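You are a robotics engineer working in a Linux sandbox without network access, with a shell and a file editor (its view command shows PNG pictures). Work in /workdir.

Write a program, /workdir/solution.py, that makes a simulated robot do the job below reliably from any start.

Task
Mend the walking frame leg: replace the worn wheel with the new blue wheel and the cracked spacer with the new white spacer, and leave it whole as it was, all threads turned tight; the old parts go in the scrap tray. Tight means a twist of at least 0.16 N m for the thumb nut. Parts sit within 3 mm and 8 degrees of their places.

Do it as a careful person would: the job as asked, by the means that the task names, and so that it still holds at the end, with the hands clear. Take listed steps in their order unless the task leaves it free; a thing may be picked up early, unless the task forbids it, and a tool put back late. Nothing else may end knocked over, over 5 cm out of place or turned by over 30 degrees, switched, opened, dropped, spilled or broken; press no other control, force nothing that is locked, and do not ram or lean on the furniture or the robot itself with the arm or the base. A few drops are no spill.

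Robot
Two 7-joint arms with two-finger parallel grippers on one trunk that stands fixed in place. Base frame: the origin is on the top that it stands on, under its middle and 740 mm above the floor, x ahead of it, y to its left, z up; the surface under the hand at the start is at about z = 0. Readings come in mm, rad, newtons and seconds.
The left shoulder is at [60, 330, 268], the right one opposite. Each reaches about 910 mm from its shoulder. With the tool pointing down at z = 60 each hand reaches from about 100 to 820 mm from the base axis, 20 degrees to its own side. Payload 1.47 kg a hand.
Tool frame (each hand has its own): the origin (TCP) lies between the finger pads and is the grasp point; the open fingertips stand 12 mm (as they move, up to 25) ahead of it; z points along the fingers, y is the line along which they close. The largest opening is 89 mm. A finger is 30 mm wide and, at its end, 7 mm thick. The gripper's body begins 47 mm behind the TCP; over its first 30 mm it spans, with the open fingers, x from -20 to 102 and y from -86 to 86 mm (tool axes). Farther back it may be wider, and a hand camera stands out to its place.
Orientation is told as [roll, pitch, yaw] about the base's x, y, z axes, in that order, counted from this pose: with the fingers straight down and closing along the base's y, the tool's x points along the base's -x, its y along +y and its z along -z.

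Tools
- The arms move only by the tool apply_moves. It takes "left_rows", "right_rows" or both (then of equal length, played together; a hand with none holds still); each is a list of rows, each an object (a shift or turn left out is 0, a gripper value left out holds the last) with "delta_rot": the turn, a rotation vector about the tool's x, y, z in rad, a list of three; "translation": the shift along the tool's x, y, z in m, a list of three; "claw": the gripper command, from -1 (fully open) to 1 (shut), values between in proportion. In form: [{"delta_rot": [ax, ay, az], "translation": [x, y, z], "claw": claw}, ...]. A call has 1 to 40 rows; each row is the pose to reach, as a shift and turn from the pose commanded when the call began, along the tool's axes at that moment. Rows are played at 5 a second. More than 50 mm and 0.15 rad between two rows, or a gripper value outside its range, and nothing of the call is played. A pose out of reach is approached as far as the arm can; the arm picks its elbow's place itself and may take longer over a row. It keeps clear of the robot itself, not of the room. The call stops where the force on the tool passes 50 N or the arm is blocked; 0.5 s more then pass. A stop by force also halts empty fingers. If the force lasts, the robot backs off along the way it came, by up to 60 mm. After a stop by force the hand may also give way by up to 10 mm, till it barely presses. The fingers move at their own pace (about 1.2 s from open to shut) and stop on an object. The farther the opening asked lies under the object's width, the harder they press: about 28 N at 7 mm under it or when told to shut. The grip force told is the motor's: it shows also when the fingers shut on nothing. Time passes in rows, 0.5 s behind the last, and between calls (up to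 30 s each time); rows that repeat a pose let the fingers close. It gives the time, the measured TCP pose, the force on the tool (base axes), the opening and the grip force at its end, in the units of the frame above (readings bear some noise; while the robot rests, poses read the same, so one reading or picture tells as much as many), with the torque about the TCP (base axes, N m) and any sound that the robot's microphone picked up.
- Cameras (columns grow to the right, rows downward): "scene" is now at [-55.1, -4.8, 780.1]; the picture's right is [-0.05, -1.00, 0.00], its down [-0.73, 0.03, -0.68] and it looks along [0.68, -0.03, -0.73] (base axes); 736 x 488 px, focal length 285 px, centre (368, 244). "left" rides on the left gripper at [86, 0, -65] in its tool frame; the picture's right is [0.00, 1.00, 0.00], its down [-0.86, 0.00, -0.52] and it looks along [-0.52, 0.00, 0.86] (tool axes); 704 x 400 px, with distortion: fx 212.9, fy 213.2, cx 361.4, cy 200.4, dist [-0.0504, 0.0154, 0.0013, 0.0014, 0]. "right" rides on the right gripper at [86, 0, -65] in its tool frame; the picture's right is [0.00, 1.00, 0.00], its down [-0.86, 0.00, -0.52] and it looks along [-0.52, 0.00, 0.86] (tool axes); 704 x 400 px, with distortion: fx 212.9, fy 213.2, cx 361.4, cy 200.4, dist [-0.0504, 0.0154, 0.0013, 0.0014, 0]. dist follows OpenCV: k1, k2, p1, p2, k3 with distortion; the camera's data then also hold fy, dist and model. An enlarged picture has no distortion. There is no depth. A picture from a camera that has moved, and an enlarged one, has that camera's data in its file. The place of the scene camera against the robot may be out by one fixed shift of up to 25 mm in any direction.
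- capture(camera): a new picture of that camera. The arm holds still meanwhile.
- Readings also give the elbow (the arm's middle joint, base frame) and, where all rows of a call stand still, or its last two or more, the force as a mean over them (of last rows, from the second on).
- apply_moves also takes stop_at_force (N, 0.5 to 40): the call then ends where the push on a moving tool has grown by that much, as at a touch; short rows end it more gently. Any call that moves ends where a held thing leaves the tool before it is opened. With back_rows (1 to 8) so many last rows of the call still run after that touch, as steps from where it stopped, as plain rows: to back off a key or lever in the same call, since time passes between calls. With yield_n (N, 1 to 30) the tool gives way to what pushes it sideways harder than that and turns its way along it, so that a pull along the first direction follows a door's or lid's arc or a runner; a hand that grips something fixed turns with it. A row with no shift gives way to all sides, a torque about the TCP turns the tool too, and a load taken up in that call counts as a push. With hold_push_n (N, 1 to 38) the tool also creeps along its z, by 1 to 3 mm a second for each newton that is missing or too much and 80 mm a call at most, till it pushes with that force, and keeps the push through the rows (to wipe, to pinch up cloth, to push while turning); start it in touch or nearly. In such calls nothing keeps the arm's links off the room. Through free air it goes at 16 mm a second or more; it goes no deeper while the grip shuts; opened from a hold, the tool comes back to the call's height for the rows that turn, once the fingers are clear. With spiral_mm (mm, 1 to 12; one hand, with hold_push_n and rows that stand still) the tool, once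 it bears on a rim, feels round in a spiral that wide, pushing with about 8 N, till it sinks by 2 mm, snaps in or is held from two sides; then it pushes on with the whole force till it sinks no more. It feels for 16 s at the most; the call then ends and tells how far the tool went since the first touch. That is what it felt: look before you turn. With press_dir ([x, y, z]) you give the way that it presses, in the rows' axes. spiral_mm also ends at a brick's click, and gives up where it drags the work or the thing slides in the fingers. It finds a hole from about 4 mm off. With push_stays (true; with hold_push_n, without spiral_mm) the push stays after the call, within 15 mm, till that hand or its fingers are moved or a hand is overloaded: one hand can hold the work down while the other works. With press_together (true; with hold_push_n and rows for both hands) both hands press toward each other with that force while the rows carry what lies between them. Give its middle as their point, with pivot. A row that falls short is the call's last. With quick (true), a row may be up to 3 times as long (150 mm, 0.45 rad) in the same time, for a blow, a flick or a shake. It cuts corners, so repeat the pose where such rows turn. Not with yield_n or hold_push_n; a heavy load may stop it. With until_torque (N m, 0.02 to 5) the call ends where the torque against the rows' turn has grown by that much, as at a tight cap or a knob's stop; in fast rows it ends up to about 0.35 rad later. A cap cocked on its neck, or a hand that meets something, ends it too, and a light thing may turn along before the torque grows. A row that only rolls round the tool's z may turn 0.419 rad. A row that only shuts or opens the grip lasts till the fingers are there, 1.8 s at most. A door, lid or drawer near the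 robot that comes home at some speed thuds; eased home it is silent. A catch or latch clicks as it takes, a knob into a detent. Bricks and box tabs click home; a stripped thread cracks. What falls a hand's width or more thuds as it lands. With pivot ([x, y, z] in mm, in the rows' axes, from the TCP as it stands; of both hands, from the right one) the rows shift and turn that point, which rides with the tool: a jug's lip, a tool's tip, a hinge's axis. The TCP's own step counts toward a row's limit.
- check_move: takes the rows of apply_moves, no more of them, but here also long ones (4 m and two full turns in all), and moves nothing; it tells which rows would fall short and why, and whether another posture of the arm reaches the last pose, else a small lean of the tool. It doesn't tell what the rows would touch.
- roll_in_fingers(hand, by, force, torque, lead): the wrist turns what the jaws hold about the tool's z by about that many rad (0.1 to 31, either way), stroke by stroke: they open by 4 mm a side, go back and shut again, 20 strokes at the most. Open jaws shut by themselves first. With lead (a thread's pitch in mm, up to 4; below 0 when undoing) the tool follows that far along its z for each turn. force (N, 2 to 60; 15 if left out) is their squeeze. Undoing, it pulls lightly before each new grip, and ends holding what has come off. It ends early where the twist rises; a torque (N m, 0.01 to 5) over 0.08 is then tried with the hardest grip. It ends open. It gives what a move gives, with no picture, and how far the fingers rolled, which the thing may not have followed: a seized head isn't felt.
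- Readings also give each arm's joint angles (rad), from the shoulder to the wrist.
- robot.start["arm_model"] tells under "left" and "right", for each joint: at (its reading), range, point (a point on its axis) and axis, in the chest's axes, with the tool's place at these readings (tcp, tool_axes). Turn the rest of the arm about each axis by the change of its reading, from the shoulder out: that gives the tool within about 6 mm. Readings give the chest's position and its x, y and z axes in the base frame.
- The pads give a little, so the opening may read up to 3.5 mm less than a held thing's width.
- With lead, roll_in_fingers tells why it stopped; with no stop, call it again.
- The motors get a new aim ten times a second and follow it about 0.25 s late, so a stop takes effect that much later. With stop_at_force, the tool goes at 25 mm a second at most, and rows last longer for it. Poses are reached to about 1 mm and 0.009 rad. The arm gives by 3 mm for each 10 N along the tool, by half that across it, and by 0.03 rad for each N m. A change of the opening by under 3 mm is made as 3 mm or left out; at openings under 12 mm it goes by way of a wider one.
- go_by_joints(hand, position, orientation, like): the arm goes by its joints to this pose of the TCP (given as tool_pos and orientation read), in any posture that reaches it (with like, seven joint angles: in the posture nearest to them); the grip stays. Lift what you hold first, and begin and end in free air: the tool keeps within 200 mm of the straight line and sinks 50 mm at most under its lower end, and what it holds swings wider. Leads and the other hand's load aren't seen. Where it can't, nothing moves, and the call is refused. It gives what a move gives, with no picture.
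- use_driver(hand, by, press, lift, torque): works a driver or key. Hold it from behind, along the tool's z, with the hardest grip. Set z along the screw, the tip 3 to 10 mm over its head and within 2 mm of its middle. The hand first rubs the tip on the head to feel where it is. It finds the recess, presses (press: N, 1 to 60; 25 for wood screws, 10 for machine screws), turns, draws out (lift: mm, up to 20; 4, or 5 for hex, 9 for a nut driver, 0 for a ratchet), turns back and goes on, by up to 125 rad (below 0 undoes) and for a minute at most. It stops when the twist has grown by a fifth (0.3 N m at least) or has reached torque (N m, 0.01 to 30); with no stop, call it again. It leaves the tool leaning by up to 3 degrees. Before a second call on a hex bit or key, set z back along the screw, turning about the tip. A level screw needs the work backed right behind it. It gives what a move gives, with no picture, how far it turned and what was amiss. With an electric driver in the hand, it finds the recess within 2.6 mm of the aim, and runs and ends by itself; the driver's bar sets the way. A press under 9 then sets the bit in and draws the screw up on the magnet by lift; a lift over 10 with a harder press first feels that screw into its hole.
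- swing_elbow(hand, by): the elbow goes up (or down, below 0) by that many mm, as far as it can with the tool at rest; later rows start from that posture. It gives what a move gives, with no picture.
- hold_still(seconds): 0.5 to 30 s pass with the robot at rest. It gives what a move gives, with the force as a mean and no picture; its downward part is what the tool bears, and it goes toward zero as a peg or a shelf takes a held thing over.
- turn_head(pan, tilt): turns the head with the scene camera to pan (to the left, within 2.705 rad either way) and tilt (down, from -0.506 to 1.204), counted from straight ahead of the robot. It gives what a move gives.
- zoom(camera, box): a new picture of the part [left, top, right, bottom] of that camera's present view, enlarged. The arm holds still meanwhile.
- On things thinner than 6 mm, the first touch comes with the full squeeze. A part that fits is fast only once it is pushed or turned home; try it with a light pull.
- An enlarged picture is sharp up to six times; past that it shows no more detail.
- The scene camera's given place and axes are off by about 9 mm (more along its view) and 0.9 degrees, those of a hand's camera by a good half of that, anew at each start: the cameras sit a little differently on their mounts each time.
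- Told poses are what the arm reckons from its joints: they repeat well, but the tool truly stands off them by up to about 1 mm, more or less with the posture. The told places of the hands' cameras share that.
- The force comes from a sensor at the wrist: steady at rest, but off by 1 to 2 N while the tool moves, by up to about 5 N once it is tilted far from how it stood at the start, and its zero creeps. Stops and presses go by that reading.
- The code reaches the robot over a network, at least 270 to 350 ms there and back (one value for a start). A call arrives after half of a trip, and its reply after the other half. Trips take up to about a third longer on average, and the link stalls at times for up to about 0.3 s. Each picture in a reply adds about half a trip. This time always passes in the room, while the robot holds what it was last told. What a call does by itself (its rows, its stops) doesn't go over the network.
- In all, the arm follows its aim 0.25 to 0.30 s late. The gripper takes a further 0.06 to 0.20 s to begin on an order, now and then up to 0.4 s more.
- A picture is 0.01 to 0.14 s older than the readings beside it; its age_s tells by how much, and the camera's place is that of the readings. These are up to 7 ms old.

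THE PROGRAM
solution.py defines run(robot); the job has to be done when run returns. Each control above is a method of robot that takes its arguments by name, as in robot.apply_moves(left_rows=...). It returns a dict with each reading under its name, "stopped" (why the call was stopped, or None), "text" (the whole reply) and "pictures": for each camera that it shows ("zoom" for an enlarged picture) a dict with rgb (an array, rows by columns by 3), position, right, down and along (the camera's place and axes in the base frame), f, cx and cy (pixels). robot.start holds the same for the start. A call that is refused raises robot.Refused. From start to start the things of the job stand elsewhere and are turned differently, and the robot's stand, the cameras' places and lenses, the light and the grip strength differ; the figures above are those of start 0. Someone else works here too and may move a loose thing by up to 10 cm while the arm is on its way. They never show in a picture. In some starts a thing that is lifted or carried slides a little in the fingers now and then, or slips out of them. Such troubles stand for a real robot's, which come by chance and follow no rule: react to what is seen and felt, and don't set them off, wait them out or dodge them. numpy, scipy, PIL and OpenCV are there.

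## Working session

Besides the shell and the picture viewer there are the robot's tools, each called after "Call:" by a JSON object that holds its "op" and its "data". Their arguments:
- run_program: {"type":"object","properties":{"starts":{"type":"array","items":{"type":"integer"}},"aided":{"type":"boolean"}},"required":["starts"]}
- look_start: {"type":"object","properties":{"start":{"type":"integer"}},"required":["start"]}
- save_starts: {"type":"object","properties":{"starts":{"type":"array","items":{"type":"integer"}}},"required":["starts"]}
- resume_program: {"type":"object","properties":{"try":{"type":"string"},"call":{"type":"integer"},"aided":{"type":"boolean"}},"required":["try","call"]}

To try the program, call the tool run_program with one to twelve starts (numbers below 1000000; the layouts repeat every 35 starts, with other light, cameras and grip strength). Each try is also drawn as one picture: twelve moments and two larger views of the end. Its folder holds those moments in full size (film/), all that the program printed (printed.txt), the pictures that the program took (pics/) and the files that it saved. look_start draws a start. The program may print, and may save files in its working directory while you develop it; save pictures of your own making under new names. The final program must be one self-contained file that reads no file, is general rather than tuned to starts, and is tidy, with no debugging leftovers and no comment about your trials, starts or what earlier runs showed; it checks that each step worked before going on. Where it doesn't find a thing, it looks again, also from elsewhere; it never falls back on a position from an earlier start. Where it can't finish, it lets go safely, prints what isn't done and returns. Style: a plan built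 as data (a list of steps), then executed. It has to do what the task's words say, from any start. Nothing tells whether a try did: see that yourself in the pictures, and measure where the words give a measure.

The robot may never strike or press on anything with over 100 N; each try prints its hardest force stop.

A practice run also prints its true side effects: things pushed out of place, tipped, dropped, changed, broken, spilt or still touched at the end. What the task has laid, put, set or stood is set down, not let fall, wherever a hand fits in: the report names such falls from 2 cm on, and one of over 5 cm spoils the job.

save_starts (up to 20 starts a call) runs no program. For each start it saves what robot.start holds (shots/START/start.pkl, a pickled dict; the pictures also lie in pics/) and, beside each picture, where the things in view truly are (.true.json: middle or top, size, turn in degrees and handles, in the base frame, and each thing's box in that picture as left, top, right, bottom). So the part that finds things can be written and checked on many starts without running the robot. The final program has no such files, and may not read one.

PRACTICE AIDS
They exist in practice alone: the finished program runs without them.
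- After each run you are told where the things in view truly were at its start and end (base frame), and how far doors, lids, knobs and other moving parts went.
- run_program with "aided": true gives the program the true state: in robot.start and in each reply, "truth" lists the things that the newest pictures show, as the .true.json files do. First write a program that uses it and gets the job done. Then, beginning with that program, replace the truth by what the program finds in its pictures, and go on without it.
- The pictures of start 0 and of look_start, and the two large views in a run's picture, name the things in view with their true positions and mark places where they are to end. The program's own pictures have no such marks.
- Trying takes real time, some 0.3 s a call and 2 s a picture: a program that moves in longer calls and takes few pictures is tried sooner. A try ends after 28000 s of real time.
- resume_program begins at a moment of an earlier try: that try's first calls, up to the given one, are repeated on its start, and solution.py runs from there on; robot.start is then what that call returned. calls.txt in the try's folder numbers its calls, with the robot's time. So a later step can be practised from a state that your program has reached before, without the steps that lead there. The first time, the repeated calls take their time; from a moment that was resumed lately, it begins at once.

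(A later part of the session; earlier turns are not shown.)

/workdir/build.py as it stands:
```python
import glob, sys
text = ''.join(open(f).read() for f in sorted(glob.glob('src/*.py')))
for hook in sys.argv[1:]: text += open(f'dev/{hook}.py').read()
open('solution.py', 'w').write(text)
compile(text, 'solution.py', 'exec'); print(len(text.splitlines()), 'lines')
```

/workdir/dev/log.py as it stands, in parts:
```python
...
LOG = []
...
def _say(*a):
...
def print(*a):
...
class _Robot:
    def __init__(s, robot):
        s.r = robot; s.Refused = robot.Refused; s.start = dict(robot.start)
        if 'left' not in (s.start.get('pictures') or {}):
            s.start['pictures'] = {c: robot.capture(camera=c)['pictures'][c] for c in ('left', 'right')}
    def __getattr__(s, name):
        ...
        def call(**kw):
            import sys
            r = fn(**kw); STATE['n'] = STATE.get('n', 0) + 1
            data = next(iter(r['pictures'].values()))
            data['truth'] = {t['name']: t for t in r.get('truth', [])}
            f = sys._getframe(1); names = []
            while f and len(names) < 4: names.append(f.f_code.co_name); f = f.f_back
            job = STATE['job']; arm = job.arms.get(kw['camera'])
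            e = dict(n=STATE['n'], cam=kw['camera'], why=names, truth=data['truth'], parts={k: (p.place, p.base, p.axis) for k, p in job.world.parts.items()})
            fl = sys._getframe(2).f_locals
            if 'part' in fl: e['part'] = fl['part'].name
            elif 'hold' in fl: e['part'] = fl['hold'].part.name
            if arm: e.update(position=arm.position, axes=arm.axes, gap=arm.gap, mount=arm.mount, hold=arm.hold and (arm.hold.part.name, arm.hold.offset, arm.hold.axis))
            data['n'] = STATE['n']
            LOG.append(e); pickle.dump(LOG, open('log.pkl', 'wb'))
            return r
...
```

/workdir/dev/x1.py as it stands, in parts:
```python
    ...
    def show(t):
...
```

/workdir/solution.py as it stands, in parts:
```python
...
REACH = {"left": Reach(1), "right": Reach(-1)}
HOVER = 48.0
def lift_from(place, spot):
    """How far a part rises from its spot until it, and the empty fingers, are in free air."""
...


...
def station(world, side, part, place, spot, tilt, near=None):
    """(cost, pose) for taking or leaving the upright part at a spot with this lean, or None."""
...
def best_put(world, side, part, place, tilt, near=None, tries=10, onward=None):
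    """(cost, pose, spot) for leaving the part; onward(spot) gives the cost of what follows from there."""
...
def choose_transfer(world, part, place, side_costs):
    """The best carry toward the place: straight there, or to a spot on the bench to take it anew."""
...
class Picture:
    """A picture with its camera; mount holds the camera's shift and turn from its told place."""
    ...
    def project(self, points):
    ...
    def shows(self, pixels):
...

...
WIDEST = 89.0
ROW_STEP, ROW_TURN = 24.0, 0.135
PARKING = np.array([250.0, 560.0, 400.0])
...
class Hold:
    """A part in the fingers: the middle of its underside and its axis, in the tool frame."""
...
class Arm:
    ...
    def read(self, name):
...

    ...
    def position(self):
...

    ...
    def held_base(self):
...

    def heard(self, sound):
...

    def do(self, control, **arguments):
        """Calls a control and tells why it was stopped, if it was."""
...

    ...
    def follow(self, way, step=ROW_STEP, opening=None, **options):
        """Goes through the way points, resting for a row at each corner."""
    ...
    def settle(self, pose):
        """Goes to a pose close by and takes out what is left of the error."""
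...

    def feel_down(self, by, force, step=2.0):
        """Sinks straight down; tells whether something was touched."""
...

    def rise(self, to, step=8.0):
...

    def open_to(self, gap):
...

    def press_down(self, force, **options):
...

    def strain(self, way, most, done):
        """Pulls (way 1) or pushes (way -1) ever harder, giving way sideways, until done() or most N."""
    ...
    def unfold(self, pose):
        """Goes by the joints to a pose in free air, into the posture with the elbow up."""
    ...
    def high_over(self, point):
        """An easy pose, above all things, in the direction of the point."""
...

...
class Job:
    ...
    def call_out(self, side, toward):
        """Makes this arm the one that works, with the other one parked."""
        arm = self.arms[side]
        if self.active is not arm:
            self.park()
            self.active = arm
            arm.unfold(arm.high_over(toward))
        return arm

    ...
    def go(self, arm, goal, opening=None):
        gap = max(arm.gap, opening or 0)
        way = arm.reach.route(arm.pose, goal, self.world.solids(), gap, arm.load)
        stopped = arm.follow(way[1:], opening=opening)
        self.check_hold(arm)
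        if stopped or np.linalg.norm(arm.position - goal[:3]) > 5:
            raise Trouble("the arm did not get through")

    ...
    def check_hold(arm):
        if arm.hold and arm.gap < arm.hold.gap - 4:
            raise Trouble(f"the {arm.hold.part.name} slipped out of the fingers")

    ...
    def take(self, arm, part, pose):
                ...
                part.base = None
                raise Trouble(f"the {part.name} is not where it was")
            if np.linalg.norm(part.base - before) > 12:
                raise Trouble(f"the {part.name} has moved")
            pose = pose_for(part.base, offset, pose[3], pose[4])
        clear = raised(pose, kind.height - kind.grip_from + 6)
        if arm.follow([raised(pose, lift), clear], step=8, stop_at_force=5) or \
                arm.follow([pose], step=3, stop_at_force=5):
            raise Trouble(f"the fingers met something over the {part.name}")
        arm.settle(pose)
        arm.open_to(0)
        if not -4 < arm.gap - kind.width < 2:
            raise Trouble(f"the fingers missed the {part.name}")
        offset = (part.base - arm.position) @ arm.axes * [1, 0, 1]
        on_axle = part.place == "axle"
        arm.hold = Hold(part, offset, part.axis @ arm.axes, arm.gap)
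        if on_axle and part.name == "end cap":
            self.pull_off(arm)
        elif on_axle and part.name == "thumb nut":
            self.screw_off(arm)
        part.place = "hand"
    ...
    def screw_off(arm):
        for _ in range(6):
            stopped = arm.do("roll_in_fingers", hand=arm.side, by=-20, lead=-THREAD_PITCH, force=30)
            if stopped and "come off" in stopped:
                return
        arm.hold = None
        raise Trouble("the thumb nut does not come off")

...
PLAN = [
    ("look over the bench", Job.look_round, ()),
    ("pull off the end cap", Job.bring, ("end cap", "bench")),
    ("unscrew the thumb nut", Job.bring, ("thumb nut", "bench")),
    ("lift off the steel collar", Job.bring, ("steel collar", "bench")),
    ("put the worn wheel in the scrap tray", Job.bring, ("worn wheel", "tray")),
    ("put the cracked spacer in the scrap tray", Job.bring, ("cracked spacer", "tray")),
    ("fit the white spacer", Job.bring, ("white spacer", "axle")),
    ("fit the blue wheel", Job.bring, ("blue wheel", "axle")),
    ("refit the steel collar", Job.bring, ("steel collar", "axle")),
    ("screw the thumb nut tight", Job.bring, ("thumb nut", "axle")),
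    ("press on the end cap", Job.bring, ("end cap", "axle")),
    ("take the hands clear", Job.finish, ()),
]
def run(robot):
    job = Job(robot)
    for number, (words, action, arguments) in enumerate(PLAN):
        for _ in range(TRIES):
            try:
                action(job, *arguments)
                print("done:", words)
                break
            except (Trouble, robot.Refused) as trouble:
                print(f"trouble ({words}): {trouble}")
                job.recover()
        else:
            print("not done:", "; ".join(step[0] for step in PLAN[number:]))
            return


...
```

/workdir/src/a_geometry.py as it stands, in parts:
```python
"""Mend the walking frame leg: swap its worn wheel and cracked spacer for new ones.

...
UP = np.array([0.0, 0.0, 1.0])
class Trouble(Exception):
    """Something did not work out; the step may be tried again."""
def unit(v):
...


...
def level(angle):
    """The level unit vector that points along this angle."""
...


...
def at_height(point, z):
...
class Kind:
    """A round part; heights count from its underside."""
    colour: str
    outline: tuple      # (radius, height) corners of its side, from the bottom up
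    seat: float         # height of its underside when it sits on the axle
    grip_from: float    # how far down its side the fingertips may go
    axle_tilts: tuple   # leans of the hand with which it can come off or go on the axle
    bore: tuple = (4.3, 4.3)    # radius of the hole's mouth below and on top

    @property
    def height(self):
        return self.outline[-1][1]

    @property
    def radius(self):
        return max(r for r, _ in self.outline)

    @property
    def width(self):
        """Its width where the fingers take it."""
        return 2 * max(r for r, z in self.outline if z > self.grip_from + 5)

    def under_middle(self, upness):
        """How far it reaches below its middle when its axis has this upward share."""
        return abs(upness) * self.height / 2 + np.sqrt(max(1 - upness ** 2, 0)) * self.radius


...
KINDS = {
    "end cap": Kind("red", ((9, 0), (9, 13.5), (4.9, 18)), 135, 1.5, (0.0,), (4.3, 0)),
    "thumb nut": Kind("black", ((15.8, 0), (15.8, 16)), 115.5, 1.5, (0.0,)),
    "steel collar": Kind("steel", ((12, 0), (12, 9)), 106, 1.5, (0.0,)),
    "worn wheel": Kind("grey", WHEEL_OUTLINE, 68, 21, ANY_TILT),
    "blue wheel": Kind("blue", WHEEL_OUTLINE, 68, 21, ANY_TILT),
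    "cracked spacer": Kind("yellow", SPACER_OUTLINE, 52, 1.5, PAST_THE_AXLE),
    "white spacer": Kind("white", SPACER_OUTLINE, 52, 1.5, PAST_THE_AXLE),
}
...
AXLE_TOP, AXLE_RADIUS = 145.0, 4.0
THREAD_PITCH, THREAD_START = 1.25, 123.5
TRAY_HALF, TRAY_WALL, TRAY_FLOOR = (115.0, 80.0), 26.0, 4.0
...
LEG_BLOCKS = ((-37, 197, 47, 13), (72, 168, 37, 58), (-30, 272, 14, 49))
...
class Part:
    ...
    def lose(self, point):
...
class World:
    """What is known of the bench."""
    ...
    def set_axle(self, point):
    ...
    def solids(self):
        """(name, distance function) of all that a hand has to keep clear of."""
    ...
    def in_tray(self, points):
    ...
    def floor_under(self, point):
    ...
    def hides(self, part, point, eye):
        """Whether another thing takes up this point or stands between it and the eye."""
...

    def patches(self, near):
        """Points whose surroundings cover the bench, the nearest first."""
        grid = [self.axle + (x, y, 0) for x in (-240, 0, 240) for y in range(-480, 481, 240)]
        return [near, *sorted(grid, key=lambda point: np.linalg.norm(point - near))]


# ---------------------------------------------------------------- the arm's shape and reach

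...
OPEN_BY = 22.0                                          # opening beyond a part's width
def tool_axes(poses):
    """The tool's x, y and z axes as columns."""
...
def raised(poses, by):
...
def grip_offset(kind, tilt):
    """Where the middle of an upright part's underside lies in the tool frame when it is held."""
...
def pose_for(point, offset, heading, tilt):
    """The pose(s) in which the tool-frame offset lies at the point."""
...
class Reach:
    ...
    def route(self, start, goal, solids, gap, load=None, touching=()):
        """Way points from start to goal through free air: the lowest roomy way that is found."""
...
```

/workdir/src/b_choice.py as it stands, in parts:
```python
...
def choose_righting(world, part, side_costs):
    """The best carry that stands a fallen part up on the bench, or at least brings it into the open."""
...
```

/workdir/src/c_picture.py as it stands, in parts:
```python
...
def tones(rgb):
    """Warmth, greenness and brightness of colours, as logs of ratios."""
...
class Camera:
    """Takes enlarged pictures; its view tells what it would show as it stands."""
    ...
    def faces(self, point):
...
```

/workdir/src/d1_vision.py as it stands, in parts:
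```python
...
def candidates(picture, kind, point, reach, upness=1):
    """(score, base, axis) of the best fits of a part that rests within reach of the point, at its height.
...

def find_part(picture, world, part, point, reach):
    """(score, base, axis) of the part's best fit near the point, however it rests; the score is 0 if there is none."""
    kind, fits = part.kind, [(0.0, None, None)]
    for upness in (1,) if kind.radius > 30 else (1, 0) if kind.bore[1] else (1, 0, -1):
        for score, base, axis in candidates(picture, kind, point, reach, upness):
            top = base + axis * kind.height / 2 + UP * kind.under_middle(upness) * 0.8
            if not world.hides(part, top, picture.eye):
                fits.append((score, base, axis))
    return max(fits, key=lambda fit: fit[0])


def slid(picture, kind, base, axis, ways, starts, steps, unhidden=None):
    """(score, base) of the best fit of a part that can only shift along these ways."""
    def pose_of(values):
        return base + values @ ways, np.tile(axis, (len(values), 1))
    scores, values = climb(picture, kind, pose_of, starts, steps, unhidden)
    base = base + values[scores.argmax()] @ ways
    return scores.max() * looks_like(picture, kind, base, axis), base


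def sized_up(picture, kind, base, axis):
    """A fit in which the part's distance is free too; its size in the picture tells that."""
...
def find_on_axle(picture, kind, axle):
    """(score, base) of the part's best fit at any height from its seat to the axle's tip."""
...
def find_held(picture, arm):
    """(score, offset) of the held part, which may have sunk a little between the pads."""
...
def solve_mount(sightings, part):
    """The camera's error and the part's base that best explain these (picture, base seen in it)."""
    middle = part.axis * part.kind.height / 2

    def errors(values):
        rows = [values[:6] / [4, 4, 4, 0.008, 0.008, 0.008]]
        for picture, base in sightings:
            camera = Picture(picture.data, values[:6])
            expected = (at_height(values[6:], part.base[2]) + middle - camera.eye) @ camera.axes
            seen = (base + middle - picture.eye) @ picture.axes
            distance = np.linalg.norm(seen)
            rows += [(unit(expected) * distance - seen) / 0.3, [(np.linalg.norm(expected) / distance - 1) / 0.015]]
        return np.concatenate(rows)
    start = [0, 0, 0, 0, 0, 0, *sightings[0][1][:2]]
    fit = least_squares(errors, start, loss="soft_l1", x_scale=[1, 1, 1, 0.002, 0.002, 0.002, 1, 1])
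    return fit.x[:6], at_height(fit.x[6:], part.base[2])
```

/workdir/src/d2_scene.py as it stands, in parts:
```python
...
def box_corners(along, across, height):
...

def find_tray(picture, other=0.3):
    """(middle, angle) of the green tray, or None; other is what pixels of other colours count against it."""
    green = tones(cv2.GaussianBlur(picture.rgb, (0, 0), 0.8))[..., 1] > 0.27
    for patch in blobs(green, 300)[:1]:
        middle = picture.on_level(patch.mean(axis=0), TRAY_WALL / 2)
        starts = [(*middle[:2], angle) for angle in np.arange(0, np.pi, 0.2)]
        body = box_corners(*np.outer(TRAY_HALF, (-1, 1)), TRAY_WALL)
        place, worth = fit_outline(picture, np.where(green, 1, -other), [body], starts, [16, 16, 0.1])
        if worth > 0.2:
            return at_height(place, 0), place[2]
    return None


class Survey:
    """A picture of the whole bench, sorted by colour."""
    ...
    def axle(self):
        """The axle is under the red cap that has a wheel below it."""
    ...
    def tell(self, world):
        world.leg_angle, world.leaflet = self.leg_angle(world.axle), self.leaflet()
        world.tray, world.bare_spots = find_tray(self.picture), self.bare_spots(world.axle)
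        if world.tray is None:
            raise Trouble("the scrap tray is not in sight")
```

```bash
cd /workdir && python3 - <<'E'
s=open('src/d2_scene.py').read()
s=s.replace('''def find_tray(picture, other=0.3):
    """(middle, angle) of the green tray, or None; other is what pixels of other colours count against it."""
    green = tones(cv2.GaussianBlur(picture.rgb, (0, 0), 0.8))[..., 1] > 0.27
''','''def find_tray(picture):
    """(middle, angle) of the green tray, or None.  Things may hide parts of it, but bare bench can't."""
    warm, green, bright = np.moveaxis(tones(cv2.GaussianBlur(picture.rgb, (0, 0), 0.8)), -1, 0)
    green, bare = green > 0.27, (warm < 0.1) & (green < 0.15) & (bright > 4.2)
''').replace("np.where(green, 1, -other)","1.0 * green - bare - 0.05")
open('src/d2_scene.py','w').write(s)
E
cat > src/f_job.py <<'E'


# ---------------------------------------------------------------- the job

TRIES = 8
NUT_TWIST = 0.25            # N m, with a margin over what counts as tight
CLEAR_FIT, FAIR_FIT, FAINT_FIT = 0.52, 0.42, 0.3        # edge scores


class Job:
    def __init__(self, robot):
        self.robot = robot
        self.world = World()
        self.head = Camera(robot, "scene")
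        self.arms = {side: Arm(robot, side) for side in REACH}
        self.active = None          # the arm that is out over the bench
        self.refuted = []           # (name, point) of sightings that a close look did not bear out

    # ---- getting about

    def call_out(self, side, toward):
        """Makes this arm the one that works, with the other one parked."""
        arm = self.arms[side]
        if self.active is not arm:
            self.park()
            self.active = arm
            arm.unfold(arm.high_over(toward))
        if not arm.calibrated:
            self.calibrate(arm)
        return arm

    def arm_for(self, point):
        """The working arm, or else the one that is nearer to the point."""
        nearer = min(REACH, key=lambda side: np.linalg.norm(point - REACH[side].shoulder))
        return self.call_out(self.active.side if self.active else nearer, point)

    def park(self):
        if arm := self.active:
            self.go(arm, arm.high_over(arm.position))
            arm.unfold(arm.parking)
            self.active = None

    def travel(self, arm, goal, opening=None):
        if arm.elbow_astray:
            high = arm.high_over(arm.position)
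            self.go(arm, high)
            arm.unfold(high)
        self.go(arm, goal, opening)

    def go(self, arm, goal, opening=None):
        gap = max(arm.gap, opening or 0)
        way = arm.reach.route(arm.pose, goal, self.world.solids(), gap, arm.load)
        stopped = arm.follow(way[1:], opening=opening)
        self.check_hold(arm)
        if stopped or np.linalg.norm(arm.position - goal[:3]) > 5:
            raise Trouble("the arm did not get through")

    @staticmethod
    def check_hold(arm):
        if arm.lost_hold:
            raise Trouble(f"the {arm.hold.part.name} slipped out of the fingers")

    # ---- looking

    def look_round(self):
        """Finds the leg, the leaflet and the tray; the hand camera's sight of the cap corrects the scene camera."""
        self.park()
        for arm in self.arms.values():
            arm.rise(PARKING[2] + 20, step=ROW_STEP)
            arm.unfold(arm.parking)
        self.robot.turn_head(pan=0.0, tilt=0.95)
        self.head.view_data, self.head.mount = self.robot.capture(camera="scene")["pictures"]["scene"], np.zeros(6)
        scene = self.head.picture(np.array([500.0, 0.0, 0.0]), 440)
        survey, cap = Survey(scene), self.world.parts["end cap"]
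        self.world.set_axle(survey.axle())
        survey.tell(self.world)
        ray = unit(cap.middle - scene.eye)
        self.arm_for(cap.base)
        shift = cap.middle - scene.eye
        self.head.mount[:3] = (shift - ray * (shift @ ray)) @ scene.axes
        Survey(Picture(scene.data, self.head.mount)).tell(self.world)

    def calibration_views(self, arm, part):
        """Reachable poses of the upright hand, relative to the part, from which to see it all round."""
        outward, views = arm.reach.outward(part.base), []
        for turn, height in ((0, 157), (1.3, 157), (1.3, 72), (0, 72), (-1.3, 72), (-1.3, 157)):
            tried = np.array([[*(UP * height - level(outward) * back), outward + turn, 0] for back in (0, 35, 70)])
            margins = arm.reach.margins(tried + [*part.base, 0, 0], self.world.solids(), WIDEST)
            views.extend(tried[np.min(margins, axis=0) > 5][:1])
        return views

    def calibrate(self, arm):
        """Finds the hand camera's error from pictures of a standing part, and with it that part's place."""
        parts = [part for part in self.world.parts.values() if part.base is not None and part.upright
                 and (part.name == "end cap" or part.place in ("bench", "tray"))]
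        for part in sorted(parts, key=lambda part: -len(self.calibration_views(arm, part)))[:3]:
            sightings = []
            for view in self.calibration_views(arm, part):
                self.travel(arm, view + [*part.base, 0, 0], WIDEST)
                reach = 20 if sightings else 70
                picture = arm.picture(part.middle, part.kind.radius + reach + 15)
                score, base, _ = max(candidates(picture, part.kind, part.base, reach), default=(0, None, None),
                                     key=lambda fit: fit[0])
                if score > FAIR_FIT:
                    part.base = base
                    sightings.append((picture, sized_up(picture, part.kind, base, UP)[1]))
            if len(sightings) >= 4:
                mount, part.base, misfit = solve_mount(sightings, part)
                if misfit < 15:
                    arm.mount, arm.calibrated = mount, True
                    if part.place == "axle":
                        self.world.set_axle(part.base)
                    return
        raise Trouble(f"the {arm.side} camera could not be calibrated")

    def outlooks(self, near):
        """Brings a camera to one place after another that overlooks the point, and yields it."""
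        arm = self.arm_for(near)
        for turn in (2.1, -2.1, 0):
            self.travel(arm, arm.high_over(near) + [0, 0, -30, turn, 0], WIDEST)
            yield arm
        self.park()
        yield self.head

    def look_at_tray(self):
        middle = self.world.tray[0]
        corners = middle + box_corners((-150, 150), (-150, 150), TRAY_WALL)
        for camera in self.outlooks(middle):
            if camera.view.shows(camera.view.project(corners)).all():
                if tray := find_tray(camera.picture(middle, 260)):
                    self.world.tray = tray
                    return
        raise Trouble("the scrap tray is not in sight")

    def note(self, part, base, axis):
        """Takes down where a loose part was seen."""
        part.base, part.axis = base, axis
        lowest = part.middle[2] - part.kind.under_middle(axis[2])
        part.place = "perch" if lowest > 9 else "tray" if self.world.in_tray(part.middle) else "bench"

    def spot(self, camera, part, point, reach):
        """(score, base, axis) of the best fit of the part within reach of the point."""
        picture = camera.picture(point + UP * part.kind.height / 2, 1.3 * reach + 0.6 * part.kind.radius)
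        fits = [fit for fit in find_part(picture, self.world, part, point, reach)
                if not any(name == part.name and np.linalg.norm(fit[1] - at) < 12 for name, at in self.refuted)]
        return max(fits, default=(0, None, None), key=lambda fit: fit[0])

    def search(self, part):
        """Looks for the part from one place after another; tells whether it was found."""
        world = self.world
        near = world.axle if part.lost_at is None else part.lost_at
        for camera in self.outlooks(near):
            if part.lost_at is not None and self.seen_on_axle(camera, part, FAIR_FIT):
                return True
            best = (FAIR_FIT, None, None)
            for point, reach in world.patches(near, perches=part.lost_at is not None):
                if best[0] < CLEAR_FIT and camera.faces(point):
                    best = max(best, self.spot(camera, part, point, reach), key=lambda fit: fit[0])
            if best[1] is not None:
                self.note(part, *best[1:])
                return True
        return False

    def seen_on_axle(self, camera, part, least):
        middle = self.world.axle + UP * (part.kind.seat + AXLE_TOP + part.kind.height) / 2
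        if not camera.faces(middle):
            return False
        picture = camera.picture(middle, max(middle[2] - part.kind.seat, part.kind.radius) + 20)
        score, base = find_on_axle(picture, part.kind, self.world.axle)
        if score > least:
            part.place, part.base, part.axis = "axle", at_height(self.world.axle, base[2]), UP.copy()
        return score > least

    def look_closely(self, arm, part):
        """Finds the loose part exactly, looking on while it moves; it counts as lost if it is not seen."""
        for _ in range(5):
            before = part.middle
            floor = before[2] - part.kind.under_middle(part.axis[2])
            if part.place != "perch":
                floor = self.world.floor_under(before)
            for reach in (20, 80):
                picture = arm.picture(before, part.kind.radius + reach + 15)
                fits = find_part(picture, self.world, part, at_height(before, floor), reach)
                score, base, axis = max(fits, default=(0, None, None), key=lambda fit: fit[0])
                if score > FAIR_FIT:
                    break
            else:
                self.refuted.append((part.name, part.base))
                return part.lose(before)
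            _, measured = sized_up(picture, part.kind, base, axis)
            self.note(part, measured if part.place == "perch" or measured[2] > base[2] + 7 else base, axis)
            if np.linalg.norm(part.middle - before) < 3:
                return

    # ---- taking

    def take(self, arm, part, pose):
        kind, planned, axis = part.kind, part.middle, part.axis
        lift = lift_from(part.place, part.base)
        self.travel(arm, raised(pose, lift), kind.width + OPEN_BY)
        if part.place != "axle":
            self.look_closely(arm, part)
            if part.base is None or np.linalg.norm(part.middle - planned) > 12 or abs(part.axis @ axis) < 0.985:
                raise Trouble(f"the {part.name} is not as it was")
            pose = pose + [*(part.middle - planned), 0, 0]
        self.grip(arm, part, pose, lift)
        if part.fast:
            {"end cap": self.pull_off, "thumb nut": self.screw_off}[part.name](arm)
            part.fast = False
        part.place = "hand"
        arm.rise(pose[2] + lift, step=5)
        self.check_hold(arm)

    @staticmethod
    def grip(arm, part, pose, lift):
        """Sinks from lift above the pose and shuts the fingers on the part."""
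        kind = part.kind
        clear = raised(pose, min(2 * kind.under_middle(part.axis[2]) - kind.grip_from + 5, lift))
        if (arm.follow([raised(pose, lift), clear], step=8, stop_at_force=5)
                or arm.follow([pose], step=3, stop_at_force=5)):
            raise Trouble(f"the fingers met something over the {part.name}")
        arm.settle(pose)
        arm.open_to(0)
        if not -4 < arm.gap - kind.width < 2:
            raise Trouble(f"the fingers missed the {part.name}")
        offset, axis = (part.base - arm.position) @ arm.axes * [1, 0, 1], unit(part.axis @ arm.axes * [1, 0, 1])
        arm.hold = Hold(part, offset, axis, arm.gap)

    @staticmethod
    def pull_off(arm):
        start = arm.position[2]
        if not arm.strain(1, 42, lambda: arm.heard("pop") or arm.position[2] > start + 7):
            raise Trouble("the end cap does not come off")

    @staticmethod
    def screw_off(arm):
        for _ in range(6):
            stopped = arm.do("roll_in_fingers", hand=arm.side, by=-20, lead=-THREAD_PITCH, force=30)
            if stopped and "come off" in stopped:
                return
        raise Trouble("the thumb nut does not come off")

    # ---- leaving

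    def let_go(self, arm, place):
        part, middle = arm.hold.part, arm.held_middle
        height = min(arm.held_base[2], AXLE_TOP - 4) if place == "axle" else self.world.floor_under(middle)
        part.place, part.axis = place, UP.copy()
        part.base = at_height(self.world.axle if place == "axle" else middle, height)
        arm.hold = None
        arm.open_to(part.kind.width + OPEN_BY)
        arm.rise(arm.position[2] + lift_from(place, part.base))

    def set_down(self, arm, put, spot, place):
        part = arm.hold.part
        to_spot = spot - at_height(arm.held_middle, arm.held_lowest)
        axes = tool_axes(put)
        middle = axes @ (arm.hold.offset + arm.hold.axis * part.kind.height / 2)
        above = spot + UP * (part.kind.under_middle((axes @ arm.hold.axis)[2]) + HOVER)
        self.travel(arm, np.array([*(above - middle), *put[3:]]))
        touched = arm.feel_down(HOVER - 12, 3, step=5) or arm.feel_down(22, 3)
        self.check_hold(arm)
        if not touched or arm.held_lowest > spot[2] + 14:
            raise Trouble(f"the {part.name} found no footing")
        self.let_go(arm, place)
        self.look_closely(arm, part)

    def thread_on(self, arm, put):
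        hold = arm.hold
        part = hold.part

        def over_axle(z):
            return pose_for(at_height(self.world.axle, z), hold.offset, put[3], put[4])
        self.travel(arm, over_axle(AXLE_TOP + 22))
        score, offset = find_held(arm.picture(arm.held_middle, 40), arm)
        if score > FAINT_FIT:
            hold.offset = offset
        arm.settle(over_axle(AXLE_TOP + 7))
        rest = THREAD_START if part.name == "thumb nut" else part.kind.seat
        arm.feel_down(AXLE_TOP + 7 - max(rest - 2, AXLE_TOP - 14), 4, step=1.2)
        if arm.held_base[2] > AXLE_TOP - 5:
            arm.press_down(8, spiral_mm=4)
        for _ in range(5):
            self.check_hold(arm)
            if arm.held_base[2] < rest + 5:
                break
            arm.feel_down(arm.held_base[2] - rest + 4, 6, step=3)
        else:
            raise Trouble(f"the {part.name} does not go down the axle")
        arm.press_down(6)
        if part.name == "end cap":
            part.fast = arm.strain(-1, 38, lambda: arm.heard("snap"))
        self.check_hold(arm)
        self.let_go(arm, "axle")
        self.check_seat(arm, part, rest + 3)

    def check_seat(self, arm, part, highest):
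        """Looks at the part on the axle, if need be from other sides."""
        above = arm.pose
        for turn in (0, 0.6, -0.6):
            view = pose_for(self.world.axle + UP * (AXLE_TOP + 22), grip_offset(part.kind, 0), above[3] + turn, 0)
            if turn and min(arm.reach.margins(view[None], self.world.solids(), WIDEST))[0] > 0:
                self.travel(arm, view, WIDEST)
            if self.seen_on_axle(arm, part, FAINT_FIT):
                if part.base[2] > highest:
                    part.stuck = True
                    raise Trouble(f"the {part.name} does not sit right down")
                return
        part.lose(self.world.axle)
        raise Trouble(f"the {part.name} is not on the axle")

    # ---- the steps of the plan

    def side_costs(self):
        return {side: 0 if self.arms[side] is self.active else 40 for side in REACH}

    def find(self, name):
        part = self.world.parts[name]
        if part.base is None and not self.search(part):
            self.refuted.clear()
            raise Trouble(f"the {name} is nowhere to be seen")

    def bring(self, name, place):
        """Carries the part to the place, by way of the bench where it needs another hand or grip."""
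        part = self.world.parts[name]
        for _ in range(6):
            self.find(name)
            if part.place == place:
                return
            if place == "tray":
                self.look_at_tray()
            move = (choose_transfer(self.world, part, place, self.side_costs()) if part.upright
                    else choose_righting(self.world, part, self.side_costs()))
            arm = self.call_out(move.side, part.base)
            self.take(arm, part, move.take)
            if move.place == "axle":
                self.thread_on(arm, move.put)
            else:
                self.set_down(arm, move.put, move.spot, move.place)
        raise Trouble(f"the {name} does not get to the {place}")

    def hand_over_axle(self, part, opening):
        """Brings a hand over the part on the axle; gives the arm, its pose at the part, and the height above it."""
        options = {side: found[0] + cost for side, cost in self.side_costs().items()
                   if (found := station(self.world, side, part, "axle", part.base, 0.0))}
        if not options:
            raise Trouble(f"no hand reaches the {part.name}")
        arm = self.call_out(min(options, key=options.get), part.base)
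        pose = station(self.world, arm.side, part, "axle", part.base, 0.0, arm.pose[3])[1]
        lift = lift_from("axle", part.base)
        self.travel(arm, raised(pose, lift), opening)
        return arm, pose, lift

    def tighten_nut(self):
        nut = self.world.parts["thumb nut"]
        self.bring(nut.name, "axle")
        arm, pose, lift = self.hand_over_axle(nut, nut.kind.width + OPEN_BY)
        self.grip(arm, nut, pose, lift)
        arm.press_down(6)
        arm.hold, nut.fast, stopped = None, True, None
        for _ in range(5):
            stopped = stopped or arm.do("roll_in_fingers", hand=arm.side, by=31, lead=THREAD_PITCH, force=30,
                                        torque=NUT_TWIST)
        arm.open_to(nut.kind.width + OPEN_BY)
        arm.rise(pose[2] + lift)
        self.check_seat(arm, nut, nut.kind.seat + 3)
        if "rose to the torque" not in (stopped or ""):
            raise Trouble("the thumb nut is not tight")

    def press_cap(self):
        """Presses on the cap's top with the shut fingers unless it has snapped home already."""
        cap = self.world.parts["end cap"]
        self.bring(cap.name, "axle")
        if not cap.fast:
            arm, pose, lift = self.hand_over_axle(cap, 0)
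            arm.feel_down(lift, 4)
            cap.fast = arm.strain(-1, 38, lambda: arm.heard("snap"))
            arm.rise(pose[2] + lift)
            arm.open_to(cap.kind.width + OPEN_BY)
            self.check_seat(arm, cap, cap.kind.seat + 1.5)

    def recover(self):
        """Gets the working hand empty and into free air."""
        arm = self.active
        if arm is None:
            return
        if arm.hold and arm.hold.part.place == "hand" and not arm.lost_hold:
            self.rise_clear(arm)
            self.put_aside(arm)
        if arm.hold and arm.hold.part.place == "hand":
            arm.hold.part.lose(arm.position)
        opening = arm.hold.part.kind.width + OPEN_BY if arm.hold else arm.gap
        arm.hold = None
        arm.open_to(max(opening, 40))
        self.rise_clear(arm)

    def rise_clear(self, arm):
        at_axle = np.linalg.norm((arm.position - self.world.axle)[:2]) < 50
        arm.rise(AXLE_TOP + 55 if at_axle else min(arm.position[2] + 30, 110), step=5)

    def put_aside(self, arm):
        """Sets down what the hand holds: on a free spot if there is a way to one, else right where it is."""
        part = arm.hold.part
        try:
            self.check_hold(arm)
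            if put := best_put(self.world, arm.side, part, "bench", arm.pose[4], arm.pose[3]):
                self.set_down(arm, put[1], put[2], "bench")
        except (Trouble, self.robot.Refused) as trouble:
            print(f"  {trouble}")
        if arm.hold and not arm.lost_hold:
            arm.feel_down(arm.held_lowest + 10, 3, step=4)


PLAN = [
    ("look over the bench", Job.look_round, ()),
    ("find the blue wheel", Job.find, ("blue wheel",)),
    ("find the white spacer", Job.find, ("white spacer",)),
    ("pull off the end cap", Job.bring, ("end cap", "bench")),
    ("unscrew the thumb nut", Job.bring, ("thumb nut", "bench")),
    ("lift off the steel collar", Job.bring, ("steel collar", "bench")),
    ("put the worn wheel in the scrap tray", Job.bring, ("worn wheel", "tray")),
    ("put the cracked spacer in the scrap tray", Job.bring, ("cracked spacer", "tray")),
    ("fit the white spacer", Job.bring, ("white spacer", "axle")),
    ("fit the blue wheel", Job.bring, ("blue wheel", "axle")),
    ("refit the steel collar", Job.bring, ("steel collar", "axle")),
    ("screw the thumb nut on tight", Job.tighten_nut, ()),
    ("press the end cap on", Job.press_cap, ()),
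    ("take the hands clear", Job.park, ()),
]


def attempt(job, action, arguments=()):
    """Tells whether the action went through, and prints why if not."""
    try:
        action(job, *arguments)
        return True
    except (Trouble, job.robot.Refused) as trouble:
        print(f"  {trouble}")
        return False


def run(robot):
    job = Job(robot)
    for number, (words, action, arguments) in enumerate(PLAN):
        for _ in range(TRIES):
            if attempt(job, action, arguments):
                print("done:", words)
                break
            attempt(job, Job.recover)
        else:
            attempt(job, Job.park)
            print("not done:", "; ".join(step[0] for step in PLAN[number:]))
            return
E
python3 - <<'E'
s=open('/workdir/src/f_job.py').read()
s=s.replace("        to_spot = spot - at_height(arm.held_middle, arm.held_lowest)\n","")
s=s.replace("                    part.stuck = True\n","")
open('/workdir/src/f_job.py','w').write(s)
s=open('/workdir/src/d1_vision.py').read()
a=s.index('def find_part'); b=s.index('def slid')
s=s[:a]+'''def find_part(picture, world, part, point, reach):
    """(score, base, axis) of the fits of the part near the point, however it rests, where it could be seen."""
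    kind, fits = part.kind, []
    for upness in (1,) if kind.radius > 30 else (1, 0) if kind.bore[1] else (1, 0, -1):
        for score, base, axis in candidates(picture, kind, point, reach, upness):
            top = base + axis * kind.height / 2 + UP * kind.under_middle(upness) * 0.8
            if not world.hides(part, top, picture.eye):
                fits.append((score, base, axis))
    return fits


'''+s[b:]
s=s.replace("    return fit.x[:6], at_height(fit.x[6:], part.base[2])\n","    return fit.x[:6], at_height(fit.x[6:], part.base[2]), fit.cost\n")
s=s.replace('''"""The camera's error and the part's base that best explain these (picture, base seen in it)."""''','''"""(camera's error, part's base, misfit) that best explain these (picture, base seen in it)."""''')
open('/workdir/src/d1_vision.py','w').write(s)
s=open('/workdir/src/a_geometry.py').read()
a=s.index('    def patches(self, near):'); b=s.index('# ---------------------------------------------------------------- the arm\'s shape')
s=s[:a]+'''    def patches(self, near, perches):
        """(point, reach) of level patches that cover the bench, the nearest first, and what a part may fall on."""
        grid = [self.axle + (x, y, 0) for x in (-240, 0, 240) for y in range(-480, 481, 240)]
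        patches = [(point, 135) for point in (near, *sorted(grid, key=lambda point: np.linalg.norm(point - near)))]
        if perches:
            along = level(self.leg_angle)
            patches[1:1] = [(self.axle + along * (start + end) / 2 + UP * height, (end - start) / 2)
                            for start, end, _, height in LEG_BLOCKS[:2]]
            patches[1:1] = [(part.base + UP * 21, part.kind.radius) for part in self.parts.values()
                            if part.kind.radius > 30 and part.place != "hand" and part.base is not None]
        return patches


'''+s[b:]
open('/workdir/src/a_geometry.py','w').write(s)
E
cat > dev/vlog.py <<'E'


# ======== dev hooks: vision logging
def _tr(picture, name):
    t = picture.data.get('truth', {}).get(name)
    return t and ('true', t['centre'], 'tilt', t['tilt'])
def _wrap(name, show):
    fn = globals()[name]
    def w(*a, **k):
        r = fn(*a, **k); _say('   ', name, *show(r, *a)); return r
    globals()[name] = w
_nm = lambda kind: next(n for n, k in KINDS.items() if k is kind)
_wrap('find_part', lambda r, p, w, part, pt, reach: ('#%s' % p.data.get('n'), part.name, pt.round(), reach, [(round(float(s), 2), (b + a * part.kind.height / 2).round(1).tolist(), round(float(a[2]))) for s, b, a in sorted(r, key=lambda f: -f[0])[:2]], _tr(p, part.name)))
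_wrap('find_on_axle', lambda r, p, kind, axle: ('#%s' % p.data.get('n'), _nm(kind), round(r[0], 2), r[1], _tr(p, _nm(kind))))
_wrap('find_held', lambda r, p, arm: ('#%s' % p.data.get('n'), arm.hold.part.name, round(r[0], 2), r[1], 'was', arm.hold.offset, _tr(p, arm.hold.part.name)))
_wrap('solve_mount', lambda r, s, part: (part.name, len(s), r[0][:3], np.degrees(r[0][3:]), r[1], round(r[2], 1), _tr(s[0][0], part.name)))
_wrap('find_tray', lambda r, p: (r and (r[0], np.degrees(r[1])), p.data.get('truth', {}).get('scrap tray')))
_wrap('choose_transfer', lambda r, w, part, *a: (part.name, r))
_wrap('choose_righting', lambda r, w, part, *a: (part.name, r))
E
python3 - <<'E'
s=open('/workdir/dev/log.py').read()
s=s.replace("""        if 'left' not in (s.start.get('pictures') or {}):
            s.start['pictures'] = {c: robot.capture(camera=c)['pictures'][c] for c in ('left', 'right')}""","""        if 'left' not in (s.start.get('pictures') or {}) or 'scene' not in s.start['pictures']:
            s.start['pictures'] = {c: robot.capture(camera=c)['pictures'][c] for c in ('left', 'right', 'scene')}""")
s=s.replace("LOG.append(e); pickle.dump(LOG, open('log.pkl', 'wb'))","e['world'] = pickle.dumps({k: v for k, v in vars(job.world).items() if k not in ('parts', 'bare_spots')}); e['head'] = job.head.mount\n            LOG.append(e); pickle.dump(LOG, open('log.pkl', 'wb'))")
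open('/workdir/dev/log.py','w').write(s)
E
python3 build.py log vlog && python3 -m pyflakes solution.py 2>/dev/null | head
```

```text
1632 lines
```

Call:
{"op": "run_program", "data": {"starts": [0,1,2,4,8,11,13,16], "aided": true}}

```text
start 0: the program ran to its end; ended at 892 s after 222 calls; force stops 0; side effects: none; picture: runs/025_start0/film.png
truly, at the start (base frame, mm): white spacer middle [622.0, 163.0, 8.0], turned -119.0 degrees; blue wheel middle [636.0, 41.0, 19.0], turned 41.0 degrees; steel collar middle [640.0, -110.0, 111.0], turned 90.0 degrees; thumb nut middle [640.0, -110.0, 124.0], turned 90.0 degrees; end cap middle [640.0, -110.0, 144.0], turned 90.0 degrees; worn wheel middle [640.0, -110.0, 87.0], turned 90.0 degrees; scrap tray top [746.0, -452.0, 4.0], turned 73.0 degrees; leaflet middle [403.0, -186.0, 133.0], turned 86.0 degrees
truly, at the end (base frame, mm): white spacer middle [640.0, -110.0, 60.0], turned -78.0 degrees; blue wheel middle [640.0, -110.0, 87.0], turned 7.0 degrees; steel collar middle [640.0, -110.0, 111.0], turned 89.0 degrees; thumb nut middle [640.0, -110.0, 124.0], turned 97.0 degrees; end cap middle [640.0, -110.0, 144.0], turned 84.0 degrees; worn wheel middle [756.0, -420.0, 23.0], turned 51.0 degrees; cracked spacer middle [729.0, -511.0, 12.0], turned -140.0 degrees; scrap tray top [746.0, -452.0, 4.0], turned 73.0 degrees
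  the white spacer is not as it was
real s 1382

start 1: the program ran to its end; ended at 909 s after 222 calls; force stops 0; side effects: none; picture: runs/025_start1/film.png
truly, at the start (base frame, mm): white spacer middle [748.0, 102.0, 8.0], turned 166.0 degrees; blue wheel middle [640.0, 58.0, 19.0], turned -175.0 degrees; thumb nut middle [640.0, -110.0, 124.0], turned 90.0 degrees; end cap middle [640.0, -110.0, 144.0], turned 90.0 degrees; worn wheel middle [640.0, -110.0, 87.0], turned 90.0 degrees; cracked spacer middle [640.0, -110.0, 60.0], turned 90.0 degrees; scrap tray top [757.0, -442.0, 4.0], turned 94.0 degrees; leaflet middle [382.0, -53.0, 133.0], turned 91.0 degrees
truly, at the end (base frame, mm): white spacer middle [640.0, -110.0, 60.0], turned 154.0 degrees; blue wheel middle [640.0, -110.0, 87.0], turned -162.0 degrees; steel collar middle [640.0, -110.0, 111.0], turned 98.0 degrees; thumb nut middle [640.0, -110.0, 124.0], turned 125.0 degrees; end cap middle [640.0, -110.0, 144.0], turned 64.0 degrees; worn wheel middle [757.0, -410.0, 23.0], turned 52.0 degrees; cracked spacer middle [728.0, -505.0, 12.0], turned -151.0 degrees; scrap tray top [757.0, -442.0, 4.0], turned 94.0 degrees
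real s 1419

start 2: the program ran to its end; ended at 882 s after 225 calls; force stops 0; side effects: none; picture: runs/025_start2/film.png
truly, at the start (base frame, mm): white spacer middle [457.0, -31.0, 8.0], turned 10.0 degrees; blue wheel middle [683.0, 122.0, 19.0], turned -55.0 degrees; thumb nut middle [540.0, -10.0, 124.0], turned 90.0 degrees; end cap middle [540.0, -10.0, 144.0], turned 90.0 degrees; worn wheel middle [540.0, -10.0, 87.0], turned 90.0 degrees; scrap tray top [632.0, -351.0, 4.0], turned 91.0 degrees; leaflet middle [323.0, 16.0, 133.0], turned 91.0 degrees
truly, at the end (base frame, mm): white spacer middle [540.0, -10.0, 60.0], turned -71.0 degrees; blue wheel middle [540.0, -10.0, 87.0], turned -61.0 degrees; steel collar middle [540.0, -10.0, 111.0], turned 56.0 degrees; thumb nut middle [540.0, -10.0, 124.0], turned -90.0 degrees; end cap middle [540.0, -10.0, 144.0], turned 132.0 degrees; worn wheel middle [634.0, -319.0, 23.0], turned 92.0 degrees; cracked spacer middle [633.0, -414.0, 12.0], turned -103.0 degrees; scrap tray top [632.0, -351.0, 4.0], turned 91.0 degrees
real s 1347

start 4: the program ran to its end; ended at 735 s after 234 calls; force stops 0; side effects: none; picture: runs/025_start4/film.png
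truly, at the start (base frame, mm): white spacer middle [534.0, 67.0, 8.0], turned -107.0 degrees; blue wheel middle [573.0, 255.0, 19.0], turned -34.0 degrees; thumb nut middle [540.0, -10.0, 124.0], turned 90.0 degrees; end cap middle [540.0, -10.0, 144.0], turned 90.0 degrees; worn wheel middle [540.0, -10.0, 87.0], turned 90.0 degrees; scrap tray top [687.0, -218.0, 4.0], turned 81.0 degrees; leaflet middle [290.0, 2.0, 133.0], turned 91.0 degrees
truly, at the end (base frame, mm): white spacer middle [540.0, -10.0, 60.0], turned -112.0 degrees; blue wheel middle [540.0, -10.0, 87.0], turned -38.0 degrees; steel collar middle [690.0, 109.0, 11.0], turned 14.0 degrees; thumb nut middle [590.0, 116.0, 8.0], turned -89.0 degrees; end cap middle [463.0, 87.0, 9.0], turned 90.0 degrees; worn wheel middle [694.0, -186.0, 23.0], turned 80.0 degrees; cracked spacer middle [679.0, -279.0, 12.0], turned -117.0 degrees; scrap tray top [687.0, -218.0, 4.0], turned 81.0 degrees
  the steel collar slipped out of the fingers
  the steel collar is not as it was
  the steel collar is not as it was
  the steel collar is not as it was
  the steel collar is not as it was
  no hand can take the fallen steel collar
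  no hand can take the fallen steel collar
  no hand can take the fallen steel collar
  no hand can take the fallen steel collar
  no hand can take the fallen steel collar
  no hand can take the fallen steel collar
not done: refit the steel collar; screw the thumb nut on tight; press the end cap on; take the hands clear
real s 1149

start 8: the program ran to its end; ended at 924 s after 239 calls; force stops 0; side effects: none; picture: runs/025_start8/film.png
truly, at the start (base frame, mm): white spacer middle [583.0, 99.0, 8.0], turned 71.0 degrees; blue wheel middle [639.0, 225.0, 19.0], turned 93.0 degrees; steel collar middle [590.0, -10.0, 111.0], turned 90.0 degrees; thumb nut middle [590.0, -10.0, 124.0], turned 90.0 degrees; end cap middle [590.0, -10.0, 144.0], turned 90.0 degrees; worn wheel middle [590.0, -10.0, 87.0], turned 90.0 degrees; cracked spacer middle [590.0, -10.0, 60.0], turned 90.0 degrees; scrap tray top [675.0, -337.0, 4.0], turned 62.0 degrees; leaflet middle [355.0, -66.0, 133.0], turned 96.0 degrees
truly, at the end (base frame, mm): white spacer middle [590.0, -10.0, 60.0], turned 76.0 degrees; blue wheel middle [590.0, -10.0, 87.0], turned 99.0 degrees; steel collar middle [590.0, -10.0, 111.0], turned 160.0 degrees; thumb nut middle [590.0, -10.0, 124.0], turned 93.0 degrees; end cap middle [590.0, -10.0, 144.0], turned 91.0 degrees; worn wheel middle [660.0, -367.0, 23.0], turned 89.0 degrees; cracked spacer middle [706.0, -283.0, 12.0], turned -112.0 degrees; scrap tray top [675.0, -337.0, 4.0], turned 62.0 degrees
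  the blue wheel slipped out of the fingers
real s 1394

start 11: the program ran to its end; ended at 868 s after 375 calls; force stops 0; side effects: none; picture: runs/025_start11/film.png
truly, at the start (base frame, mm): white spacer middle [742.0, 214.0, 8.0], turned 35.0 degrees; blue wheel middle [498.0, 145.0, 19.0], turned -122.0 degrees; thumb nut middle [540.0, -10.0, 124.0], turned 90.0 degrees; end cap middle [540.0, -10.0, 144.0], turned 90.0 degrees; worn wheel middle [540.0, -10.0, 87.0], turned 90.0 degrees; scrap tray top [691.0, -234.0, 4.0], turned 95.0 degrees; leaflet middle [279.0, -49.0, 133.0], turned 89.0 degrees
truly, at the end (base frame, mm): white spacer middle [742.0, 214.0, 8.0], turned 35.0 degrees; blue wheel middle [498.0, 145.0, 19.0], turned -122.0 degrees; steel collar middle [540.0, -10.0, 111.0], turned 90.0 degrees; thumb nut middle [363.0, 266.0, 8.0], turned -96.0 degrees; end cap middle [616.0, 90.0, 9.0], turned 95.0 degrees; worn wheel middle [540.0, -10.0, 87.0], turned 90.0 degrees; scrap tray top [691.0, -234.0, 4.0], turned 95.0 degrees
  the left camera could not be calibrated
  the left camera could not be calibrated
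  the left camera could not be calibrated
  the left camera could not be calibrated
  the left camera could not be calibrated
  the left camera could not be calibrated
  the left camera could not be calibrated
  the left camera could not be calibrated
not done: lift off the steel collar; put the worn wheel in the scrap tray; put the cracked spacer in the scrap tray; fit the white spacer; fit the blue wheel; refit the steel collar; screw the thumb nut on tight; press the end cap on; take the hands clear
real s 1216

start 13: the program ran to its end; ended at 368 s after 83 calls; force stops 0; side effects: none; picture: runs/025_start13/film.png
truly, at the start (base frame, mm): white spacer middle [665.0, 302.0, 8.0], turned -55.0 degrees; blue wheel middle [774.0, 304.0, 19.0], turned -99.0 degrees; steel collar middle [640.0, 190.0, 111.0], turned 90.0 degrees; thumb nut middle [640.0, 190.0, 124.0], turned 90.0 degrees; end cap middle [640.0, 190.0, 144.0], turned 90.0 degrees; worn wheel middle [640.0, 190.0, 87.0], turned 90.0 degrees; scrap tray top [765.0, -146.0, 4.0], turned 68.0 degrees; leaflet middle [412.0, 141.0, 133.0], turned 85.0 degrees
truly, at the end (base frame, mm): white spacer middle [665.0, 302.0, 8.0], turned -55.0 degrees; blue wheel middle [774.0, 304.0, 19.0], turned -99.0 degrees; steel collar middle [567.0, 488.0, 5.0], turned 90.0 degrees; thumb nut middle [664.0, 489.0, 8.0], turned -83.0 degrees; end cap middle [665.0, 389.0, 9.0], turned 88.0 degrees; worn wheel middle [640.0, 190.0, 87.0], turned 90.0 degrees; scrap tray top [765.0, -146.0, 4.0], turned 68.0 degrees
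  the right camera could not be calibrated
  the right camera could not be calibrated
  the right camera could not be calibrated
  the right camera could not be calibrated
  the right camera could not be calibrated
  the right camera could not be calibrated
  the right camera could not be calibrated
  the right camera could not be calibrated
not done: put the worn wheel in the scrap tray; put the cracked spacer in the scrap tray; fit the white spacer; fit the blue wheel; refit the steel collar; screw the thumb nut on tight; press the end cap on; take the hands clear
real s 558

start 16: the program ran to its end; ended at 3552 s after 632 calls; force stops 0; side effects: none; picture: runs/025_start16/film.png
truly, at the start (base frame, mm): white spacer middle [687.0, 71.0, 8.0], turned 137.0 degrees; blue wheel middle [634.0, 217.0, 19.0], turned 146.0 degrees; steel collar middle [590.0, -60.0, 111.0], turned 90.0 degrees; thumb nut middle [590.0, -60.0, 124.0], turned 90.0 degrees; end cap middle [590.0, -60.0, 144.0], turned 90.0 degrees; worn wheel middle [590.0, -60.0, 87.0], turned 90.0 degrees; cracked spacer middle [590.0, -60.0, 60.0], turned 90.0 degrees; scrap tray top [690.0, -399.0, 4.0], turned 64.0 degrees; leaflet middle [381.0, -89.0, 133.0], turned 96.0 degrees; scrap tray middle [690.0, -399.0, 13.0], turned 64.0 degrees
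truly, at the end (base frame, mm): white spacer middle [590.0, -60.0, 60.0], turned 165.0 degrees; blue wheel middle [590.0, -60.0, 87.0], turned 84.0 degrees; steel collar middle [590.0, -60.0, 111.0], turned -33.0 degrees; thumb nut middle [590.0, -60.0, 124.0], turned -38.0 degrees; end cap middle [736.0, -201.0, 10.0], turned 93.0 degrees; worn wheel middle [707.0, -372.0, 23.0], turned 97.0 degrees; cracked spacer middle [663.0, -458.0, 12.0], turned -134.0 degrees; scrap tray top [690.0, -399.0, 4.0], turned 64.0 degrees
  the end cap slipped out of the fingers
  the steel collar slipped out of the fingers
  the end cap is not as it was
  the end cap is not as it was
  the end cap is nowhere to be seen
  the end cap is not as it was
  the end cap is not as it was
  the end cap is not as it was
  the end cap is nowhere to be seen
  the end cap is not as it was
not done: press the end cap on; take the hands clear
real s 6073
```

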